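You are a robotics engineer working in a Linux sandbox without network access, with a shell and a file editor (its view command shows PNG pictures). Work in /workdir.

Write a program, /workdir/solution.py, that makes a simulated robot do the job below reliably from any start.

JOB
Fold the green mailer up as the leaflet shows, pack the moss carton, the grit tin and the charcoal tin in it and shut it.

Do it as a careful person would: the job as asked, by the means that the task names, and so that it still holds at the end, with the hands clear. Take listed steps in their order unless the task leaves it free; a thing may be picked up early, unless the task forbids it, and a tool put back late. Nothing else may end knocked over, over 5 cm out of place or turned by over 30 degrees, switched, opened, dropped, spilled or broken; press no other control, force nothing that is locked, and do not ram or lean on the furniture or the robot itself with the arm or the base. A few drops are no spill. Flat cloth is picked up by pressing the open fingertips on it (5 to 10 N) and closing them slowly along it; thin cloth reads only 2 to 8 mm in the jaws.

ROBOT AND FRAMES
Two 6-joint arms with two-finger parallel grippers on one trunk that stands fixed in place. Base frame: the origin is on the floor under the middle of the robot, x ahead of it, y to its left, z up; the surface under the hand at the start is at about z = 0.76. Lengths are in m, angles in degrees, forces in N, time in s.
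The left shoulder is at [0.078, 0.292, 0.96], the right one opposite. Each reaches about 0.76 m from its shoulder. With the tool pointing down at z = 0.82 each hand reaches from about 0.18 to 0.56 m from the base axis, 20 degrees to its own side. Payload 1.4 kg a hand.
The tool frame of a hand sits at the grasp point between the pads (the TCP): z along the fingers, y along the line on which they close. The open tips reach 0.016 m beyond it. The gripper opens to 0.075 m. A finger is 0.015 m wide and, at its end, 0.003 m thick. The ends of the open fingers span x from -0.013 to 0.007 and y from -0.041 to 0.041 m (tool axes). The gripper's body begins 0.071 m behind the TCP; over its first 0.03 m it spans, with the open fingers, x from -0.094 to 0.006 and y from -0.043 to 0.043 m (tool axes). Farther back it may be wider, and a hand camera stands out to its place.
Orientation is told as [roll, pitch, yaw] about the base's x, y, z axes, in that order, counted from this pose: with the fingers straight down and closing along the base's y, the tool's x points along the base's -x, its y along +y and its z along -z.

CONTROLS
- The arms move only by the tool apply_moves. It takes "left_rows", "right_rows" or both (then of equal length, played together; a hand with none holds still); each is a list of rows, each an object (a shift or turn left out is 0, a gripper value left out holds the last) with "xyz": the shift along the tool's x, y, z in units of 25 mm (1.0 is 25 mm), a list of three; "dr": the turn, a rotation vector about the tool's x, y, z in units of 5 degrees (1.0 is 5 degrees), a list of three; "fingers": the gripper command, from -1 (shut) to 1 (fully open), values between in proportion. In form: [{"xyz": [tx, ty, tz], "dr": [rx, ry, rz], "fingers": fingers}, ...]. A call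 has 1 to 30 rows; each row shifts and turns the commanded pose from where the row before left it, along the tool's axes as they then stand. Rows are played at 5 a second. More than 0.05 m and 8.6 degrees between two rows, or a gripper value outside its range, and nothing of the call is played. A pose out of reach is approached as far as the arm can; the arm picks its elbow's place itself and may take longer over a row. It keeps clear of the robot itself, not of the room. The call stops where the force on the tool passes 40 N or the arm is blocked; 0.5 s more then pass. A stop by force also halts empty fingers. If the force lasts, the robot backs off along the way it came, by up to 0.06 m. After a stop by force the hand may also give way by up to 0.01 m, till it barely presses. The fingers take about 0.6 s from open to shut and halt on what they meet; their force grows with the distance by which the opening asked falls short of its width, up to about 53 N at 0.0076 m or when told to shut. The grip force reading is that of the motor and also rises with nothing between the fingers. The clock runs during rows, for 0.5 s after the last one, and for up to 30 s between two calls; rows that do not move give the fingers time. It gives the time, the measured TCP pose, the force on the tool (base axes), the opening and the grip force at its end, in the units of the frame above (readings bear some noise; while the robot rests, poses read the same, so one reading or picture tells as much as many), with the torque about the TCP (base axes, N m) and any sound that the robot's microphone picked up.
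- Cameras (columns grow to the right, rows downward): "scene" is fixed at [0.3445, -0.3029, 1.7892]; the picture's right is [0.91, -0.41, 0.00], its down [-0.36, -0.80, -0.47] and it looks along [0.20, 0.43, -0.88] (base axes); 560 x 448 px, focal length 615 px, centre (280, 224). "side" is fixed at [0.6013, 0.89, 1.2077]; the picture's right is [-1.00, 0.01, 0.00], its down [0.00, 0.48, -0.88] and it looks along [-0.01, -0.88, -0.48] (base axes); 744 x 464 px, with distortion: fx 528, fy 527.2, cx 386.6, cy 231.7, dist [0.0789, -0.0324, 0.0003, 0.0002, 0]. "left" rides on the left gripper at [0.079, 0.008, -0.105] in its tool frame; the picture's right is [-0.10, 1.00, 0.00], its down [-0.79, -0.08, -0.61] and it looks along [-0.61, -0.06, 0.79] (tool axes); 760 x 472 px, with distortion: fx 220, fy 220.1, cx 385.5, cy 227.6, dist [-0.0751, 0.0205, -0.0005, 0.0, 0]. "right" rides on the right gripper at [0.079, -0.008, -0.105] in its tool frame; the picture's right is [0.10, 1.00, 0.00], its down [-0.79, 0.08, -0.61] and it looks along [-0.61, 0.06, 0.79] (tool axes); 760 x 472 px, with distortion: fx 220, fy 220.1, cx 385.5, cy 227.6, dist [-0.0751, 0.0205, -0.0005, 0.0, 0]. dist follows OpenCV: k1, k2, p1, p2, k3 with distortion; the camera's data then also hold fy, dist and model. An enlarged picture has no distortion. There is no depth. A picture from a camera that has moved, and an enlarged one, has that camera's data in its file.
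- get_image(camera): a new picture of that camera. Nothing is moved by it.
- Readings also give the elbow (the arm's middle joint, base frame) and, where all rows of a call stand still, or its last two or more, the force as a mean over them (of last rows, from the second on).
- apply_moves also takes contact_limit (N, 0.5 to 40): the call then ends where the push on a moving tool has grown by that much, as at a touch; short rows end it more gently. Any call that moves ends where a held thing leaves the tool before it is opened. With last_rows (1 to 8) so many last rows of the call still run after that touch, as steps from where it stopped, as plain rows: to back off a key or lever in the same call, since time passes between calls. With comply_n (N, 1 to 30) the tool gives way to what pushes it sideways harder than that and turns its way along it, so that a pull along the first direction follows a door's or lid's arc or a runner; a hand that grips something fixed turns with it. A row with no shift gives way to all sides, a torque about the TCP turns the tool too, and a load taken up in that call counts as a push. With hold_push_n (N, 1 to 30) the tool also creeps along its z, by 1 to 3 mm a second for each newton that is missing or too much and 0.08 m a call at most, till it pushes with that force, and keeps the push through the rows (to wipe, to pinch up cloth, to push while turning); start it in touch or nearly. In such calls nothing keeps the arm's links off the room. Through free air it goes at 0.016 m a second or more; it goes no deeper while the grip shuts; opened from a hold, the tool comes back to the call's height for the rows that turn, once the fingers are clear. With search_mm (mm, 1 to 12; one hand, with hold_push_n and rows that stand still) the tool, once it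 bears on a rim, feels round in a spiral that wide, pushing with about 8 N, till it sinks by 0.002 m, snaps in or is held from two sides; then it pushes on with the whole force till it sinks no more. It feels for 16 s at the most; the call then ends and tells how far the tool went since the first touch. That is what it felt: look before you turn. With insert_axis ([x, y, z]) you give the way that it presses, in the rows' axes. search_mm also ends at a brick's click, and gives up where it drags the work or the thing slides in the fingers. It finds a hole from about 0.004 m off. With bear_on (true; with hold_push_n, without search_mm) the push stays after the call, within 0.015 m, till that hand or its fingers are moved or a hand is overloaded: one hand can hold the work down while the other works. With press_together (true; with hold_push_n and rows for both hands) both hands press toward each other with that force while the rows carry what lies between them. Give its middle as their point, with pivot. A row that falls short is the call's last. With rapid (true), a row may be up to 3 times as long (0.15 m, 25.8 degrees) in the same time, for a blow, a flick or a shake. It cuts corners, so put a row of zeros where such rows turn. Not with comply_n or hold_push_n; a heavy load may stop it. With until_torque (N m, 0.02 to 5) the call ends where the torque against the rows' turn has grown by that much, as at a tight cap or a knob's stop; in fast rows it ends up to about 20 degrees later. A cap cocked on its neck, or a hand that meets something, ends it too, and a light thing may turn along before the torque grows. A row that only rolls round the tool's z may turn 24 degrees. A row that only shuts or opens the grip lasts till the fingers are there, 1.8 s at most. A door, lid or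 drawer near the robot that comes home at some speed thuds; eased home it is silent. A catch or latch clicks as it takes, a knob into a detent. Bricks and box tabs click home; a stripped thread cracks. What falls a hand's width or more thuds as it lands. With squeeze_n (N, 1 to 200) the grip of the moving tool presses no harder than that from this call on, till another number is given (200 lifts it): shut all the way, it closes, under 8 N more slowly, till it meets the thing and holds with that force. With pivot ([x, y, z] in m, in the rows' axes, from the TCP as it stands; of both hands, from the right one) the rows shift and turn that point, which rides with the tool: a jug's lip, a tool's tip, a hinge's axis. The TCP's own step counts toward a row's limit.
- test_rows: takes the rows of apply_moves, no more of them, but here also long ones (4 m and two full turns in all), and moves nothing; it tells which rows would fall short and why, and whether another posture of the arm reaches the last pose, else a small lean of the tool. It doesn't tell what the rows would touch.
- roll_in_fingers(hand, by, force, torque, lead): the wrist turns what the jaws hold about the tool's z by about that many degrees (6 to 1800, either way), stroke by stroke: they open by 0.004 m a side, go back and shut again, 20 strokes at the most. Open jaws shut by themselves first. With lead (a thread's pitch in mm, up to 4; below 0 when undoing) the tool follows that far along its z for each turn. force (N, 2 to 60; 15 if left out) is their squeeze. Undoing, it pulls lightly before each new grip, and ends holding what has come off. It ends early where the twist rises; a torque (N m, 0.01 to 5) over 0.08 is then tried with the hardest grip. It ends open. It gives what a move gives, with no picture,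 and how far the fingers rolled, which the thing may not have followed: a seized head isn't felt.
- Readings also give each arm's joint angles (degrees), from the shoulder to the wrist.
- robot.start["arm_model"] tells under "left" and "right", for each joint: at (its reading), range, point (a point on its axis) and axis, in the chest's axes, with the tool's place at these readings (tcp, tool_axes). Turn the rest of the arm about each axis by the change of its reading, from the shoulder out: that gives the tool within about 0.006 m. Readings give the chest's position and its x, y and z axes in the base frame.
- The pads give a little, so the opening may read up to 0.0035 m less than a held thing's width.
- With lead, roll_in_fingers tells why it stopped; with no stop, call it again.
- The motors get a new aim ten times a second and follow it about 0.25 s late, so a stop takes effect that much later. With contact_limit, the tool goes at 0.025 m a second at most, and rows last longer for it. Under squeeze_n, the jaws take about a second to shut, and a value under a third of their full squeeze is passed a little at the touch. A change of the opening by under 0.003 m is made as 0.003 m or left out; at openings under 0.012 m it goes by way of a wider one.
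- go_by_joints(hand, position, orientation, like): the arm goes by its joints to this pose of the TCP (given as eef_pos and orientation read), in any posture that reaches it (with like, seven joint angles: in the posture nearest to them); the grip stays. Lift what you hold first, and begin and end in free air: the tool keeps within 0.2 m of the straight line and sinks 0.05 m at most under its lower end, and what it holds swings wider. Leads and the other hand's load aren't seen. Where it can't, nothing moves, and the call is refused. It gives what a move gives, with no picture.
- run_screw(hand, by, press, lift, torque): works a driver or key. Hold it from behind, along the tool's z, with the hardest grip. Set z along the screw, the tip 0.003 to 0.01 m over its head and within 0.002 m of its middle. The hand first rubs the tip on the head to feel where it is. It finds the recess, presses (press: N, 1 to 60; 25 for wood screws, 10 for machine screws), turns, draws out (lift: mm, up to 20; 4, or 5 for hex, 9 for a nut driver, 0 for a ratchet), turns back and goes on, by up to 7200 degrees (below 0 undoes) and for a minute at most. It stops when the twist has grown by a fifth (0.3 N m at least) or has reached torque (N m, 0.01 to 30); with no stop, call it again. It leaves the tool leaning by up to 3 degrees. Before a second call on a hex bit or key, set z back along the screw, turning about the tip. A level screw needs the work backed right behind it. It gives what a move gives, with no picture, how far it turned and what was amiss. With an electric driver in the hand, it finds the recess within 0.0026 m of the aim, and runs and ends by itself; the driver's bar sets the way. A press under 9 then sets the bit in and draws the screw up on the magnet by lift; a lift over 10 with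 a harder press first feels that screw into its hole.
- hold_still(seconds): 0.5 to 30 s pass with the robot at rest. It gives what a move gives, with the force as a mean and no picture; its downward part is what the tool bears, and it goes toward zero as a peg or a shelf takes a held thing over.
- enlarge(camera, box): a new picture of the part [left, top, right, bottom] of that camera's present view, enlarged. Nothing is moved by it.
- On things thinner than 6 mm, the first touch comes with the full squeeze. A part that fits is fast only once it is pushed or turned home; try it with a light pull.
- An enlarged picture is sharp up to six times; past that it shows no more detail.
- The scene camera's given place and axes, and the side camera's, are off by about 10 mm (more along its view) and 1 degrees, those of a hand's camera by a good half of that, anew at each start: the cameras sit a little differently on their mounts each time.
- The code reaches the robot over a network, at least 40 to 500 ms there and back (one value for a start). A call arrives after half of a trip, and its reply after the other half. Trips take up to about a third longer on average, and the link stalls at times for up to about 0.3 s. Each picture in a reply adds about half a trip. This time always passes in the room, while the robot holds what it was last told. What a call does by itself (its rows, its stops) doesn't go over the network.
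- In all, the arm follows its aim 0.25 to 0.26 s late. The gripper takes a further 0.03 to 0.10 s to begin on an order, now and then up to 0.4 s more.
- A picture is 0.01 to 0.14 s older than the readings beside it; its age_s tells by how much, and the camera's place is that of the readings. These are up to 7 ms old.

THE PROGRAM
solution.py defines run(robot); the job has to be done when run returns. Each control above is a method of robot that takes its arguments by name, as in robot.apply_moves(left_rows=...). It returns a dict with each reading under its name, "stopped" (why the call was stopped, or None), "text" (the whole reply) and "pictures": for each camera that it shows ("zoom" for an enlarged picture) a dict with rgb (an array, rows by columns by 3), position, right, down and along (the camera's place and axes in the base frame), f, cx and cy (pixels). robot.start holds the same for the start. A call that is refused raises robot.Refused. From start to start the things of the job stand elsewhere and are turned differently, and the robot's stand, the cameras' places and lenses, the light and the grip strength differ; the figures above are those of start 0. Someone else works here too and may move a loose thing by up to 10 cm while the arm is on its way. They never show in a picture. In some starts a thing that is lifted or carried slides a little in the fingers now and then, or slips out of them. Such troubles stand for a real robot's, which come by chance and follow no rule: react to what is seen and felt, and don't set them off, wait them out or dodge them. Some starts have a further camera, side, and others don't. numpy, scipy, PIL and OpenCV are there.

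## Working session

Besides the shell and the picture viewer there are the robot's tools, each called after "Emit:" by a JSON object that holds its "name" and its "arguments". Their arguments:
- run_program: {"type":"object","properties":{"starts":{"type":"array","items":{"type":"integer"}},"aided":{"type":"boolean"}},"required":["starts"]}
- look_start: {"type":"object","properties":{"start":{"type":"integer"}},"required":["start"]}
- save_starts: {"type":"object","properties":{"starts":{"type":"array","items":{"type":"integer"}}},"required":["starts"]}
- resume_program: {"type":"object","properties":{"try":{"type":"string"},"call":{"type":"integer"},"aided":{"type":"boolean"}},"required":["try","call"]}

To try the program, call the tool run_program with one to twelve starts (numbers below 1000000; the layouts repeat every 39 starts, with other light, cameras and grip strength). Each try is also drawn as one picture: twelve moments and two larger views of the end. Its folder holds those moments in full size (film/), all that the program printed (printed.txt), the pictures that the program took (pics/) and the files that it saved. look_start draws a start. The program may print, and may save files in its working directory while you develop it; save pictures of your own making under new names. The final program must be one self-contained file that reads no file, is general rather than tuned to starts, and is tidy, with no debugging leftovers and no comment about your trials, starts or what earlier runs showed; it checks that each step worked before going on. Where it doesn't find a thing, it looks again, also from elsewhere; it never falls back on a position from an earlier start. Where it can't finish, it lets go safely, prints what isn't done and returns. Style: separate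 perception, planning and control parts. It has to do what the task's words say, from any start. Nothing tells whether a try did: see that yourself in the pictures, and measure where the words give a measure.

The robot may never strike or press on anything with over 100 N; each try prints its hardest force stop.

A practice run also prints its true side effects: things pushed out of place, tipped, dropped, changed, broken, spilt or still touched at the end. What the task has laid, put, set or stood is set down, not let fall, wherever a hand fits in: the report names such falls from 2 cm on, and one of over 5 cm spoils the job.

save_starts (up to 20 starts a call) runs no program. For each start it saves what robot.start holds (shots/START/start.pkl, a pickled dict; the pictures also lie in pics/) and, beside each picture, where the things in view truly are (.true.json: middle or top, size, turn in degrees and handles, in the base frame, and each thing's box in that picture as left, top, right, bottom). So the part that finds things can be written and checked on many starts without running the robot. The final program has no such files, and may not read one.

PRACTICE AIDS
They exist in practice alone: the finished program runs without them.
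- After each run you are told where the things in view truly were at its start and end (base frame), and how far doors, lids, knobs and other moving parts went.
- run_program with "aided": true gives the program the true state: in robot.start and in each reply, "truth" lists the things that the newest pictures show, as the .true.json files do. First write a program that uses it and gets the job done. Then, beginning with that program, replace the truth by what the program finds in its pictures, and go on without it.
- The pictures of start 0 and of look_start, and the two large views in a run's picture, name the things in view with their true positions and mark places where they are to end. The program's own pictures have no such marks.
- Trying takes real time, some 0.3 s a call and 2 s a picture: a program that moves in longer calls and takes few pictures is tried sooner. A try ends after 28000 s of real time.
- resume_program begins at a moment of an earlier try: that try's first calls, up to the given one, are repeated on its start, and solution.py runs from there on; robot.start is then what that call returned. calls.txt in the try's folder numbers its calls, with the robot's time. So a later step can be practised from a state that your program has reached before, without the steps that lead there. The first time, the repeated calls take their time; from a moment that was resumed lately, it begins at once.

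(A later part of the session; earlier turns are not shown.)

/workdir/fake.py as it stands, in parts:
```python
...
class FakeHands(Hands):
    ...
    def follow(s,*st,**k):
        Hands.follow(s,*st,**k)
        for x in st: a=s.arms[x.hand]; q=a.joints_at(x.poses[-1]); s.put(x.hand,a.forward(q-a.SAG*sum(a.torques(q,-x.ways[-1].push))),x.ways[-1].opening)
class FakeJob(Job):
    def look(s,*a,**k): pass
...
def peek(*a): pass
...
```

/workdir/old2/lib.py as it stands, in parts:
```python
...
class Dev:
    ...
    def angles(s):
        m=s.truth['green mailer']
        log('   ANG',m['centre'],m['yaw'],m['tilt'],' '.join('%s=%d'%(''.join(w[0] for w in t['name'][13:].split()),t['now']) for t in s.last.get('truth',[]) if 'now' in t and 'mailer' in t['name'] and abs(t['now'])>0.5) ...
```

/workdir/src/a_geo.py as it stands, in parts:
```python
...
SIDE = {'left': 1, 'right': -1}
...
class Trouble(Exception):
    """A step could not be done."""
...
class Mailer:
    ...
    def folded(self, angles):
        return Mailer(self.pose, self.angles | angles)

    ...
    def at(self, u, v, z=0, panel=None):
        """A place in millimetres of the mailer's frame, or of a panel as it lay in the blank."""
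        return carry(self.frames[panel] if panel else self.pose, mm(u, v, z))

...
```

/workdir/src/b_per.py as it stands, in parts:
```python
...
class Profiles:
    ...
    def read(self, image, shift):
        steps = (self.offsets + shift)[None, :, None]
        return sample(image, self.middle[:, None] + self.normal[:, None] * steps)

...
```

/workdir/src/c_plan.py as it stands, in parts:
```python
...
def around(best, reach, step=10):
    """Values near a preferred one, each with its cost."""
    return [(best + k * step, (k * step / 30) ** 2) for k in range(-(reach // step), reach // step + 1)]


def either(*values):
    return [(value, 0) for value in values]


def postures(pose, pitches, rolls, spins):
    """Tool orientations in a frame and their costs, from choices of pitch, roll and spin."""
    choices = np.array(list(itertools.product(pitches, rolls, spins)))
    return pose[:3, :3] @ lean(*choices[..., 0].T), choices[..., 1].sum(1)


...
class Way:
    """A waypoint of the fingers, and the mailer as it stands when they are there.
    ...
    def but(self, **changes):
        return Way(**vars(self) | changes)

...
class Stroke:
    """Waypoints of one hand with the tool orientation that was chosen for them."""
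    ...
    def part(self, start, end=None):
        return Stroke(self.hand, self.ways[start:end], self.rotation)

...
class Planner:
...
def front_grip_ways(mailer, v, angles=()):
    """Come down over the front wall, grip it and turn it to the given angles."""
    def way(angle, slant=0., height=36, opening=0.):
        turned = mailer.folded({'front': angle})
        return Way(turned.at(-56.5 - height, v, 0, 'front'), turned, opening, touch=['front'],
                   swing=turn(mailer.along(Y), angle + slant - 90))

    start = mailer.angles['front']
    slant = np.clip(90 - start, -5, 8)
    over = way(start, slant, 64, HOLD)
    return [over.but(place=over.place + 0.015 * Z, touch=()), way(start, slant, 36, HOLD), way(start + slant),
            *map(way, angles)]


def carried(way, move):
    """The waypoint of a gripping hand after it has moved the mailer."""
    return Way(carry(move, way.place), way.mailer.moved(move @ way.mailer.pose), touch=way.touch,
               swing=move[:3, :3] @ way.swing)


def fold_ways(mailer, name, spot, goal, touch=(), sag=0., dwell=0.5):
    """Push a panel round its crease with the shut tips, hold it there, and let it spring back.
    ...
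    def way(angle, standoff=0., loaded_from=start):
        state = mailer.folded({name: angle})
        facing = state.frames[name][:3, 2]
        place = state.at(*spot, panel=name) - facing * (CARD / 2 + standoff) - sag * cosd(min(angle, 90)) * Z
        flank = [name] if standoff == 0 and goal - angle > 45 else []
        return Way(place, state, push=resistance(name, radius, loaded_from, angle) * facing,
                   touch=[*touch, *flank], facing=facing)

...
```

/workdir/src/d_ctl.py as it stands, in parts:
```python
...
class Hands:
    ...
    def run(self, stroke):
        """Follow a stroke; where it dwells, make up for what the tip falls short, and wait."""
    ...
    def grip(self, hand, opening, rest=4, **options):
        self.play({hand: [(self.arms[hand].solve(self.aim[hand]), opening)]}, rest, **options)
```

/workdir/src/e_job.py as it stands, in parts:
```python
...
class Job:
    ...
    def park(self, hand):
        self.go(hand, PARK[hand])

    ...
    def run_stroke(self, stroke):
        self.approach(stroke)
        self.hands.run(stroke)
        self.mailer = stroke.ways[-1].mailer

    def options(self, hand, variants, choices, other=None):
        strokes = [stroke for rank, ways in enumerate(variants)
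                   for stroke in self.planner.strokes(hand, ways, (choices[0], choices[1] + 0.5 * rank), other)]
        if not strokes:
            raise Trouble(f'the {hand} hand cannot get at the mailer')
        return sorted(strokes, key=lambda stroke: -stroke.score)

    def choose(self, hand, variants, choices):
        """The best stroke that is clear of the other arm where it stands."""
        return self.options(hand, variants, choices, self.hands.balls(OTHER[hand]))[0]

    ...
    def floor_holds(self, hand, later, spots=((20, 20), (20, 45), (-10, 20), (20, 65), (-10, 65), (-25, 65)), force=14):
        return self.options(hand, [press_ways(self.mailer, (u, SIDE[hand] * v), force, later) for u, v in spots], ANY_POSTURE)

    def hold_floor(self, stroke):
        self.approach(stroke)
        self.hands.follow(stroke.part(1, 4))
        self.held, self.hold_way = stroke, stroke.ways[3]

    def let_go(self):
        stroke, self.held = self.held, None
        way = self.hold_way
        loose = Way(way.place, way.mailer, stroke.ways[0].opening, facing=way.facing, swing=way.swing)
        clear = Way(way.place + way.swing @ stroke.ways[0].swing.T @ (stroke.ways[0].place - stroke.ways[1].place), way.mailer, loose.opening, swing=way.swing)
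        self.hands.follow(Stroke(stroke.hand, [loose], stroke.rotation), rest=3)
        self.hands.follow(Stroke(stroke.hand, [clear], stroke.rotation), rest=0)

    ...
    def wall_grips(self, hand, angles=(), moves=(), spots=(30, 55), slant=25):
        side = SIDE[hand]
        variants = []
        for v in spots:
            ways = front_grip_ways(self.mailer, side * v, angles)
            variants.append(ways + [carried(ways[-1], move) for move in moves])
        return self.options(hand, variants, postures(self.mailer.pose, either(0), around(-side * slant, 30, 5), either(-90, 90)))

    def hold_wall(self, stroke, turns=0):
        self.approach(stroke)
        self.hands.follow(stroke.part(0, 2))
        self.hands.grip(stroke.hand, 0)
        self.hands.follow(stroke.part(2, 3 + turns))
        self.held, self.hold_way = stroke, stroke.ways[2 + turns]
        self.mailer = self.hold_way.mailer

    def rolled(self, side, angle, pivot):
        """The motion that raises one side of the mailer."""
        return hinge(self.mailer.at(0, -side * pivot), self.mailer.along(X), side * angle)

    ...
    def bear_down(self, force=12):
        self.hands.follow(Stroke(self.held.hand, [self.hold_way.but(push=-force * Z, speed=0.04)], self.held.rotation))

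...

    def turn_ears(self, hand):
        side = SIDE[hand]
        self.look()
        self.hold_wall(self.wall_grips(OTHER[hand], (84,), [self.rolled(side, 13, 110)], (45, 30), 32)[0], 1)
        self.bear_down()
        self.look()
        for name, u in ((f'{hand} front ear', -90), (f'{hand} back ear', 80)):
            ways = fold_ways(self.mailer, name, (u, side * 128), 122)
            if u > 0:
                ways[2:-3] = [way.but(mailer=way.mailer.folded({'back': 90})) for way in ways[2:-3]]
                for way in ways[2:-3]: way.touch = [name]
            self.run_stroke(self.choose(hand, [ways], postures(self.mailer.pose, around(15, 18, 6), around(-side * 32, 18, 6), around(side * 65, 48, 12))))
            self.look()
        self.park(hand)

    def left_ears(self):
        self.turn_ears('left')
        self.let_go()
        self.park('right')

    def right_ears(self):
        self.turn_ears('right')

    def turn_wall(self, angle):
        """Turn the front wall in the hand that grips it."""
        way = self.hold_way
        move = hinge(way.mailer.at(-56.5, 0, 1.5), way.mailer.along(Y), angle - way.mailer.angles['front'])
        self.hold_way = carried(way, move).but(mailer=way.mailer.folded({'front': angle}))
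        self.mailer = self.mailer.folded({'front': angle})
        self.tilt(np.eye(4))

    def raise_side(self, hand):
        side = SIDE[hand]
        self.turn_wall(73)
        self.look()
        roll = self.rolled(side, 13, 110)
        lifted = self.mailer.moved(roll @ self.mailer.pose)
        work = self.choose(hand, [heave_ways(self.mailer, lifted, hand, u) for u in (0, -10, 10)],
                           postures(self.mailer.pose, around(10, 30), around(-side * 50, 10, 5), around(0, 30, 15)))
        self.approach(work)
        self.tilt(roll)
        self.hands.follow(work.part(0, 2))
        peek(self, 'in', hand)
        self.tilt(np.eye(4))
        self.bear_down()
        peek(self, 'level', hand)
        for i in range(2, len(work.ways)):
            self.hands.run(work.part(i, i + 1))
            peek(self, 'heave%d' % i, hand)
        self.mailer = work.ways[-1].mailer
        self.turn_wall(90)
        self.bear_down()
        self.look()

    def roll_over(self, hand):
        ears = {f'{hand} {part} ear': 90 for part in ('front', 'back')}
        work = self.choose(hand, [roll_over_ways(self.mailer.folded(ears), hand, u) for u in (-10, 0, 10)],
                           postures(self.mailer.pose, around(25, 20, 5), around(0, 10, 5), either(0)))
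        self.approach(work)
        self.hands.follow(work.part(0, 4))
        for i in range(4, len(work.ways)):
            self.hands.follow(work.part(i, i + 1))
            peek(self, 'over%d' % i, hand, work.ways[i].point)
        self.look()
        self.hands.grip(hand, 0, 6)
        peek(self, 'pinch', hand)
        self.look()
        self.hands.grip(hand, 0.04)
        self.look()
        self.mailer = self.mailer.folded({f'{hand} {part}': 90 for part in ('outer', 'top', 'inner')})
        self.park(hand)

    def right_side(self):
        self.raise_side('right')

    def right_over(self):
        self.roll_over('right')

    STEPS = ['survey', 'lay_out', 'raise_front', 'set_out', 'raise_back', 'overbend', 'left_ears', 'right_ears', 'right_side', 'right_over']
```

```bash
cd /workdir && export OMP_NUM_THREADS=1 && python3 - <<'E'
p='src/c_plan.py'; s=open(p).read()
s=s.replace("slant = np.clip(90 - start, -5, 8)","slant = np.clip(80 - start, -15, 8)")
s=s.replace('''def carried(''','''def side_grip_ways(mailer, hand, u):
    """Come down over a finished side wall and grip it."""
    touch = [f'{hand} {part}' for part in ('outer', 'top', 'inner', 'front ear', 'back ear')]
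    return [Way(mailer.at(u, SIDE[hand] * 89.9, z), mailer, opening, touch=touch * (z < 70))
            for z, opening in ((82, 0.04), (32, 0.04), (32, 0))]


def carried(''')
open(p,'w').write(s)
p='src/e_job.py'; s=open(p).read()
old=s[s.index("    def turn_ears"):s.index("    def turn_wall")]
new='''    def turn_ears(self, hand):
        side = SIDE[hand]
        for name, u in ((f'{hand} front ear', -82), (f'{hand} back ear', 80)):
            ways = fold_ways(self.mailer, name, (u, side * 128), 142)
            if u > 0:
                ways[2:-3] = [way.but(mailer=way.mailer.folded({'back': 92}), touch=[name]) for way in ways[2:-3]]
            self.run_stroke(self.choose(hand, [ways], postures(self.mailer.pose, around(15, 18, 6), around(-side * 32, 18, 6), around(side * 65, 48, 12))))
            self.look()
        self.park(hand)

    def left_ears(self):
        self.look()
        self.hold_floor(self.floor_holds('right', [], ((-5, 50), (10, 50)), 18)[0])
        self.turn_ears('left')
        self.let_go()
        self.park('right')

    def right_ears(self):
        self.look()
        self.hold_wall(self.wall_grips('left', (78,), [self.rolled(-1, 13, 110)], (45, 30), 32)[0], 1)
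        self.bear_down()
        self.look()
        self.turn_ears('right')

'''
s=s.replace(old,new)
s=s.replace("""        self.turn_wall(73)
        self.look()
        roll = self.rolled(side, 13, 110)""","""        roll = self.rolled(side, 13, 110 if hand == 'right' else 95)""")
s=s.replace("""        peek(self, 'in', hand)
""","").replace("""        peek(self, 'level', hand)
        for i in range(2, len(work.ways)):
            self.hands.run(work.part(i, i + 1))
            peek(self, 'heave%d' % i, hand)
""","""        for a, b in ((2, 4), (4, 5), (5, 8), (8, None)):
            self.hands.run(work.part(a, b))
            peek(self, 'heave%d' % a, hand)
""").replace("""        self.turn_wall(90)
        self.bear_down()
        self.look()
""","")
old=s[s.index("    def right_side"):]
new='''    def right_side(self):
        self.turn_wall(74)
        self.look()
        self.raise_side('right')
        self.turn_wall(88)
        self.bear_down()
        self.look()

    def right_over(self):
        self.roll_over('right')
        self.look()
        self.let_go()
        self.park('left')

    def left_side(self):
        self.look()
        moves = [self.rolled(1, 13, 95)]
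        variants = [ways + [carried(ways[-1], move) for move in moves] for ways in (side_grip_ways(self.mailer, 'right', u) for u in (-10, -20))]
        self.hold_wall(self.options('right', variants, postures(self.mailer.pose, around(25, 20, 5), either(0), either(0)))[0])
        self.look()
        self.raise_side('left')
        self.look()

    def left_over(self):
        self.roll_over('left')
        self.look()
        self.let_go()
        self.park('right')
        self.look()

    STEPS = ['survey', 'lay_out', 'raise_front', 'set_out', 'raise_back', 'overbend', 'left_ears', 'right_ears', 'right_side', 'right_over', 'left_side', 'left_over']
'''
s=s.replace(old,new)
s=s.replace("""        self.hands.grip(hand, 0.04)
        self.look()
        self.mailer = self.mailer.folded({f'{hand} {part}': 90 for part in ('outer', 'top', 'inner')})
""","""        self.hands.grip(hand, 0.05)
        self.look()
        if self.mailer.angles[f'{hand} top'] + self.mailer.angles[f'{hand} inner'] < 158:
            raise Trouble('no click')
        self.mailer = self.mailer.folded({f'{hand} {part}': 90 for part in ('outer', 'top', 'inner', 'front ear', 'back ear')})
        self.hands.follow(Stroke(hand, side_grip_ways(self.mailer, hand, -10)[:1], work.rotation))
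""")
open(p,'w').write(s)
E
python3 fake.py 22,9 -v 3 | sed -n '/^left_ears/,/^[0-9]/p'
```

```text
left_ears
     r [ 10. -50.   8.] [37, 18, 12] m -5.1
         best [37, 18, 12]: 0:right wing=-5 0:lid=-5 2:front=-4 3:front=-4 1:right wing=-4 1:lid=-4
     l [-57. 128.  27.] [9, -44, 65] m 1.7
         best [9, -44, 65]: 10:left front ear/f=2 7:left front ear/f=2 9:left front ear/f=2 8:left front ear/f=2 7:left inner=6 6:left inner=6
     l [ 57. 128.  25.] [33, -50, 53] m -0.2
         best [33, -50, 53]: 8:left front ear/f=-0 0:bench=-0 9:left wing=0 9:left front ear/f=1 10:left back ear/f=1 10:left front ear/f=1
right_ears
     l [-54.  45.  37.] [0, -32, -90] m 11.9
     r [ -63. -128.   26.] [15, 26, -65] m 1.6
         best [15, 26, -65]: 10:right front ear/f=2 9:right front ear/f=2 7:right front ear/f=2 8:right front ear/f=2 9:front/f=7 9:front=10
     r [  57. -128.   25.] [33, 44, -65] m 1.6
         best [33, 44, -65]: 10:right back ear/f=2 9:right wing=2 9:right front ear/f=3 8:right front ear/f=3 10:right front ear/f=6 7:right front ear/f=7
right_side
     r [   0. -200.    9.] [20, 50, -30] m 7.0
right_over
     r [ -10. -186.   83.] [35, 5, 0] m 5.4
  ! right best [35, 10, 0]: 11:front/f=5 9:right front ear/f=6 10:right front ear/f=6 11:right front ear/f=6 8:right front ear/f=7 9:right back ear/f=7
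  ! right best [40, 10, 0]: 9:right back ear/f=6 11:right front ear/f=6 10:right back ear/f=6 11:right back ear/f=7 10:right front ear/f=7 9:right front ear/f=7
  ! right best [45, 5, 0]: 11:right top=3 11:right inner=3 11:right outer=4 11:right front ear/f=6 10:right front ear/f=6 10:right back ear/f=7
22 [410.  75.] 301s survey 99/0s lay_out 21/1s raise_front 4/3s set_out 18/0s raise_back 2/1s overbend 1/17s left_ears -5/2s right_ears 2/2s right_side 7/1s right_over FAILED no click @['right_over', 'roll_over']
left_ears
     r [ -5. -50.   8.] [30, 4, 17] m -5.4
         best [30, 4, 17]: 1:tuck=-5 2:tuck=-5 3:tuck=-5 2:front/f=-5 3:front/f=-5 0:tuck=-5
     l [-57. 128.  27.] [15, -38, 65] m 1.7
         best [15, -38, 65]: 9:left front ear/f=2 10:left front ear/f=2 8:left front ear/f=2 7:left front ear/f=2 0:beam=3 9:front/f=4
     l [ 57. 128.  25.] [33, -50, 53] m -0.2
         best [33, -50, 53]: 8:left front ear/f=-0 9:left wing=0 9:left front ear/f=1 10:left back ear/f=1 10:left front ear/f=1 7:left front ear/f=3
right_ears
     l [-54.  45.  37.] [0, -32, -90] m 11.9
     r [ -63. -128.   26.] [15, 26, -65] m 1.6
         best [15, 26, -65]: 10:right front ear/f=2 9:right front ear/f=2 7:right front ear/f=2 8:right front ear/f=2 9:front/f=7 9:front=10
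     r [  57. -128.   25.] [33, 44, -65] m 1.6
         best [33, 44, -65]: 10:right back ear/f=2 9:right wing=2 9:right front ear/f=3 8:right front ear/f=3 10:right front ear/f=6 7:right front ear/f=7
right_side
     r [   0. -200.    9.] [20, 40, -30] m -1.2
         best [25, 52, -37]: 7:right wing=-1 5:right inner=-1 8:right inner=1 1:tray=2 0:tray=3 7:right wing/f=3
right_over
     r [ -10. -186.   83.] [35, 5, 0] m 5.4
  ! right best [35, 10, 0]: 11:front/f=5 9:right front ear/f=6 10:right front ear/f=6 11:right front ear/f=6 8:right front ear/f=7 9:right back ear/f=7
  ! right best [40, 10, 0]: 9:right back ear/f=6 11:right front ear/f=6 10:right back ear/f=6 11:right back ear/f=7 10:right front ear/f=7 9:right front ear/f=7
  ! right best [45, 5, 0]: 11:right top=3 11:right inner=3 11:right outer=4 11:right front ear/f=6 10:right front ear/f=6 10:right back ear/f=7
9 [410. 105.] 283s survey 99/0s lay_out 21/1s raise_front 10/2s set_out 18/0s raise_back 5/1s overbend 1/18s left_ears -5/3s right_ears 2/2s right_side -1/0s right_over FAILED no click @['right_over', 'roll_over']
```

```bash
cd /workdir; ls; wc -l src/*.py dev.py fake.py mk
```

```text
__pycache__
dev.py
f1.txt
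f2.txt
fake.py
fall
layouts.pkl
load.py
mk
mont.py
old
old2
pics
pr
runs
shots
solution.py
src
start0
t1.py
t4.py
v
  326 src/a_geo.py
  307 src/b_per.py
  476 src/c_plan.py
  136 src/d_ctl.py
  321 src/e_job.py
   85 dev.py
   65 fake.py
   10 mk
 1726 total
```

```bash
cd /workdir; cat src/a_geo.py
```

```text
"""Fold the green mailer, pack the three goods in it and shut it.

Parts: geometry and models, perception, planning, control, and the job itself.
Lengths are in metres and angles in degrees. The mailer's own frame has its origin under the
middle of its floor, with u (x) toward the lid, v (y) to the left and z up.
"""
import functools
import itertools

import cv2
import numpy as np
from scipy.optimize import least_squares
from scipy.sparse.csgraph import dijkstra

# ======================================================================================
# Geometry and models
# ======================================================================================

SIDE = {'left': 1, 'right': -1}
OTHER = {'left': 'right', 'right': 'left'}
X, Y, Z = np.eye(3)
TABLE = 0.72
TABLE_WIDTH = 0.92
TRAY = np.array([0.13, 0.0575])


class Trouble(Exception):
    """A step could not be done."""


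def mm(*values):
    return np.array(values, float) / 1000


def norm(v):
    return np.linalg.norm(v, axis=-1)


def unit(v):
    v = np.asarray(v, float)
    return v / np.maximum(norm(v), 1e-12)[..., None]


def sind(angle):
    return np.sin(np.radians(angle))


def cosd(angle):
    return np.cos(np.radians(angle))


def turn(axis, angle):
    """Rotation matrices about one axis, for an angle or an array of angles."""
    cross = np.cross(np.eye(3), unit(axis))
    angle = np.asarray(angle, float)[..., None, None]
    return np.eye(3) + sind(angle) * cross + (1 - cosd(angle)) * (cross @ cross)


def frame(rotation=np.eye(3), place=np.zeros(3)):
    rotation, place = np.asarray(rotation), np.asarray(place)
    pose = np.zeros(np.broadcast_shapes(rotation.shape[:-2], place.shape[:-1]) + (4, 4))
    pose[..., :3, :3], pose[..., :3, 3], pose[..., 3, 3] = rotation, place, 1
    return pose


def rotate(rotation, vector):
    return (rotation[..., :3, :3] @ np.asarray(vector, float)[..., None])[..., 0]


def carry(pose, point):
    return rotate(pose, point) + pose[..., :3, 3]


def inverse(pose):
    back = np.swapaxes(pose[..., :3, :3], -1, -2)
    return frame(back, -rotate(back, pose[..., :3, 3]))


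def hinge(point, axis, angle):
    """The motion that turns about a line."""
    rotation = turn(axis, angle)
    return frame(rotation, point - rotate(rotation, point))


def motion(shift_and_turn):
    """A pose from a shift and a rotation vector in degrees."""
    spin = np.asarray(shift_and_turn[3:], float)
    return frame(cv2.Rodrigues(np.radians(spin))[0], shift_and_turn[:3])


def difference(start, end):
    """The shift and rotation vector that lead from one pose to another, in the first's axes."""
    step = inverse(start) @ end
    return np.r_[step[:3, 3], np.degrees(cv2.Rodrigues(step[:3, :3].copy())[0].ravel())]


def blend(start, end, share):
    return start @ motion(difference(start, end) * share)


def on_table(x, y, yaw):
    return frame(turn(Z, yaw), [x, y, TABLE])


def yaw_of(pose):
    return np.degrees(np.arctan2(pose[1, 0], pose[0, 0]))


def wrap(angle, period=360):
    return (angle + period / 2) % period - period / 2


def beads(start, end, radius, count):
    """A row of spheres (x, y, z, radius) in metres, from millimetres."""
    return np.c_[np.linspace(start, end, count), np.full(count, radius)] / 1000


TIP = mm(0, 0, 16)
WIDE = 0.075
FINGER_BALLS = np.array([
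    (-4, 1.5, 14.5, 1.7), (4, 1.5, 14.5, 1.7), (4, 2, 6, 2.3), (-4, 2, 6, 2.3), (-12, 2, 6, 2.3),
    (3, 3, -4, 3.3), (-8, 3, -4, 3.3), (-19, 3, -4, 3.3), (1, 4, -16, 5), (-13, 4, -16, 5),
    (-27, 4, -16, 5), (-1, 6, -30, 7.5), (-19, 6, -30, 7.5), (-37, 6, -30, 7.5), (-3, 10, -45, 10),
    (-20, 10, -45, 10), (-37, 10, -45, 10), (-54, 10, -47, 10), (-4, 12, -59, 11),
    (-24, 12, -59, 11), (-44, 12, -59, 11), (-65, 12, -58, 11), (-85, 12, -61, 10)]) / 1000
HAND_BALLS = np.vstack([
    *[beads([-82, y, -74], [-7, y, -74], 16, 4) for y in (-27, 0, 27)],
    beads([-44, 0, -140], [-44, 0, -95], 30, 3), beads([-83, 0, -97], [-83, 0, -97], 17, 1),
    beads([-10, 0, -122], [60, 0, -122], 9, 6), beads([85, 0, -121], [85, 0, -121], 21, 1)])
FINGERS = 2 * len(FINGER_BALLS)
GRIPPER = FINGERS + len(HAND_BALLS)


def gripper_balls(opening):
    """Spheres that fill the gripper, in the tool frame; the fingers come first."""
    finger = FINGER_BALLS + [0, opening / 2, 0, 0]
    return np.vstack([finger, finger * [1, -1, 1, 1], HAND_BALLS])


class Arm:
    """Kinematics of one arm, with the errors of its readings once they are measured."""

    LOW = np.array([-148, -88, 2, -88, 2, -118.])
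    HIGH = np.array([173, 118, 175, 88, 178, 118.])
    DRAWN_AT = np.array([0, 0, 90, 90, 90, 0.])
    DOWN = np.diag([-1., 1, -1])
    STIFFNESS = np.radians([80, 80, 80, 10, 10, 10])  # N m per degree, seen by the readings
    SAG = np.array([0.06, 0.06, 0.08, 0.3, 0.3, 0.3])  # degrees per N m, not seen by them
    FRICTION = np.array([0.1, 0.3, 0.15, 0.15, 0.18, 0.2])  # degrees by which joints stick
    MASSES = ((1, mm(80, 0, 1100), 1.4), (2, mm(200, 0, 1284), 1.0), (3, mm(360, 0, 1250), 0.47),
              (4, mm(325, 0, 1200), 0.4), (5, mm(315, 0, 1120), 0.7))
    LINK_BALLS = (
        (4, beads([325, 0, 1210], [325, 0, 1190], 32, 2)),
        (3, np.r_[beads([360, 0, 1275], [375, 0, 1240], 32, 2),
                  beads([375, 0, 1210], [400, 0, 1210], 38, 2)]),
        (2, np.r_[beads([325, -12, 1284], [325, 12, 1284], 36, 2),
                  beads([290, 0, 1284], [160, 0, 1284], 36, 4),
                  beads([120, 0, 1280], [80, 0, 1224], 45, 2)]),
        (1, beads([80, 0, 1224], [80, 0, 1066], 42, 4)))

    def __init__(self, hand):
        self.side = side = SIDE[hand]
        self.across = mm(0, 300 * side, 0)
        self.pivots = self.across + mm([60, 0, 919], [80, 0, 960], [80, 0, 1224], [325, 0, 1284],
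                                       [325, 0, 1210], [325, 0, 1210])
        self.axes = np.array([-side * Z, Y, Y, Y, side * X, side * Z])
        self.flange = frame(self.DOWN, self.across + mm(281, 0, 1043.7))
        self.offsets = np.zeros(6)
        self.base = np.eye(4)
        self.mount = None

    def links(self, joints):
        poses, pose = [], np.eye(4)
        for i in range(6):
            pose = pose @ hinge(self.pivots[i], self.axes[i], joints[..., i] - self.DRAWN_AT[i])
            poses.append(pose)
        return np.stack(poses, -3)

    def forward(self, joints):
        return self.links(joints)[..., 5, :, :] @ self.flange

    def solve(self, pose):
        """Joint angles of the ideal arm for tool poses; NaN where they are out of reach."""
        wrist = carry(pose, mm(-44, 0, -166.3)) - self.across - mm(60, 0, 960)
        heading = np.degrees(np.arctan2(wrist[..., 1], wrist[..., 0]))
        rotation = turn(Z, -heading) @ pose[..., :3, :3]
        pitch = np.degrees(np.arctan2(-rotation[..., 0, 2], -rotation[..., 2, 2]))
        roll = np.degrees(np.arcsin(np.clip(rotation[..., 1, 2], -1, 1)))
        rest = turn(X, -roll) @ turn(Y, -pitch) @ rotation @ self.DOWN
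        spin = np.degrees(np.arctan2(rest[..., 1, 0], rest[..., 0, 0]))
        out = norm(wrist[..., :2]) - 0.02 + 0.074 * sind(pitch)
        up = wrist[..., 2] + 0.074 * cosd(pitch)
        upper, fore = 0.264, np.hypot(0.245, 0.06)
        cosine = (out ** 2 + up ** 2 - upper ** 2 - fore ** 2) / (2 * upper * fore)
        bend = np.arccos(np.where(abs(cosine) <= 1, cosine, np.nan))
        shoulder = np.degrees(np.arctan2(out, up)
                              - np.arctan2(fore * np.sin(bend), upper + fore * np.cos(bend)))
        elbow = np.degrees(bend + np.arctan2(0.06, 0.245))
        return np.stack([-self.side * heading, shoulder, elbow, 180 + pitch - shoulder - elbow,
                         90 + self.side * roll, self.side * spin], -1)

    def torques(self, joints, force=np.zeros(3), point=TIP):
        """Joint torques of the arm's weight, and of a force on a point of the tool."""
        links = self.links(joints)
        pivots, axes = carry(links, self.pivots), rotate(links, self.axes)

        def moments(place, load):
            return (np.cross(place[..., None, :] - pivots, load[..., None, :]) * axes).sum(-1)

        weight = sum(moments(carry(links[..., i, :, :], centre + self.across), -9.81 * mass * Z)
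                     * (np.arange(6) <= i) for i, centre, mass in self.MASSES)
        return weight, moments(carry(links[..., 5, :, :] @ self.flange, point), np.asarray(force))

    def true_joints(self, read_pose, force=np.zeros(3)):
        joints = self.solve(read_pose)
        return joints + self.offsets + self.SAG * sum(self.torques(joints, force))

    def true_pose(self, read_pose, force=np.zeros(3)):
        return self.base @ self.forward(self.true_joints(read_pose, force))

    def joints_at(self, pose):
        return self.solve(inverse(self.base) @ pose)

    def motor_aim(self, pose, push=np.zeros(3), point=TIP):
        """The motors' aim that rests the tool at a true pose while it pushes with a force."""
        joints = self.joints_at(pose)
        weight, load = self.torques(joints, push, point)
        return joints - self.offsets - self.SAG * (weight - load) + load / self.STIFFNESS

    def exerted(self, aim, joints, point=TIP):
        """The force with which a point of the tool pushes, by how far the joints trail their aim."""
        levers = np.stack([self.torques(joints, axis, point)[1] for axis in np.eye(3)], 1)
        return np.linalg.lstsq(levers / (self.STIFFNESS * self.FRICTION)[:, None],
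                               (aim - joints) / self.FRICTION, rcond=None)[0]

    def leeway(self, aim):
        """Degrees left to the nearest joint limit or to the stretched elbow."""
        room = np.minimum(aim - self.LOW, self.HIGH - aim).min(-1)
        return np.nan_to_num(np.minimum(room, (aim[..., 2] - 20) / 2), nan=-90)

    def balls(self, joints, opening):
        """Centres and radii of the spheres that fill gripper and arm."""
        links = self.base @ self.links(joints)
        parts = [(links[..., 5, :, :] @ self.flange, gripper_balls(opening))]
        parts += [(links[..., i, :, :], balls + [*self.across, 0]) for i, balls in self.LINK_BALLS]
        centres = [balls[:, :3] @ np.swapaxes(pose[..., :3, :3], -1, -2) + pose[..., None, :3, 3]
                   for pose, balls in parts]
        return np.concatenate(centres, -2), np.concatenate([balls[:, 3] for _, balls in parts])


CARD = 0.003


class Panel:
    """A flat piece of the mailer: its parent, hinge and outline as they lie in the blank."""

    def __init__(self, parent, point, axis, outline):
        self.parent = parent
        self.point, self.axis = mm(*point, 0), np.array([*axis, 0.])
        self.outline = np.c_[mm(*outline), np.zeros(len(outline))]
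        self.normals = np.cross(unit(np.roll(self.outline, -1, 0) - self.outline), Z)
        self.reach = (self.outline * self.normals).sum(1)

    def outside(self, points):
        """How far points, given in the panel's frame, lie beyond its outline."""
        return (points @ self.normals.T - self.reach).max(-1)


def mailer_panels():
    def band(u0, u1, v):
        return [(u0, -v), (u1, -v), (u1, v), (u0, v)]

    def strip(v0, v1, u0, u1):
        return [(-u0, v0), (u0, v0), (u1, v1), (-u1, v1)]

    tuck = [(230.5, 77.5), (268, 77.5), (278, 74.5), (285, 67.5), (288, 58)]
    ear = [(60, 90), (118.8, 90), (117.2, 117), (103.6, 142.5), (63.5, 142.5), (60, 139)]
    wing = [(123.5, 83), (223, 83), (203.5, 137.7), (169, 137.7), (152.5, 126.3), (137.5, 113),
            (127.5, 98)]
    panels = {
        'floor': Panel(None, (0, 0), (1, 0), band(-56.5, 56.5, 93.3)),
        'front': Panel('floor', (-56.5, 0), (0, 1), band(-120.7, -56.5, 90)),
        'back': Panel('floor', (56.5, 0), (0, -1), band(56.5, 121.5, 90)),
        'lid': Panel('back', (121.5, 0), (0, -1), band(121.5, 230.5, 83)),
        'tuck': Panel('lid', (230.5, 0), (0, -1), [(u, -v) for u, v in tuck] + tuck[::-1])}
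    paired = {
        'front ear': ('front', 90, [(-u, v) for u, v in ear[::-1]]),
        'back ear': ('back', 90, ear),
        'outer': ('floor', 93.3, strip(93.3, 158.3, 57.5, 57.5)),
        'top': ('outer', 158.3, strip(158.3, 165.2, 54, 54)),
        'inner': ('top', 165.2, strip(165.2, 227.6, 54, 50.6)),
        'wing': ('lid', 83, wing)}
    for hand, side in SIDE.items():
        for name, (parent, v, outline) in paired.items():
            panels[f'{hand} {name}'] = Panel(
                f'{hand} {parent}' if parent in paired else parent, (0, side * v), (side, 0),
                [(u, side * w) for u, w in outline[::side]])
    return panels


PANELS = mailer_panels()


class Mailer:
    """The mailer's pose and the angles of its creases (0 is flat)."""

    def __init__(self, pose, angles=None):
        self.pose = pose
        self.angles = dict.fromkeys(list(PANELS)[1:], 0.) | (angles or {})
        self.frames = {'floor': pose @ frame(place=CARD / 2 * Z)}
        for name, angle in self.angles.items():
            panel = PANELS[name]
            self.frames[name] = self.frames[panel.parent] @ hinge(panel.point, panel.axis, angle)

    def folded(self, angles):
        return Mailer(self.pose, self.angles | angles)

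    def moved(self, pose):
        return Mailer(pose, self.angles)

    def at(self, u, v, z=0, panel=None):
        """A place in millimetres of the mailer's frame, or of a panel as it lay in the blank."""
        return carry(self.frames[panel] if panel else self.pose, mm(u, v, z))

    def along(self, direction):
        return rotate(self.pose, direction)
```

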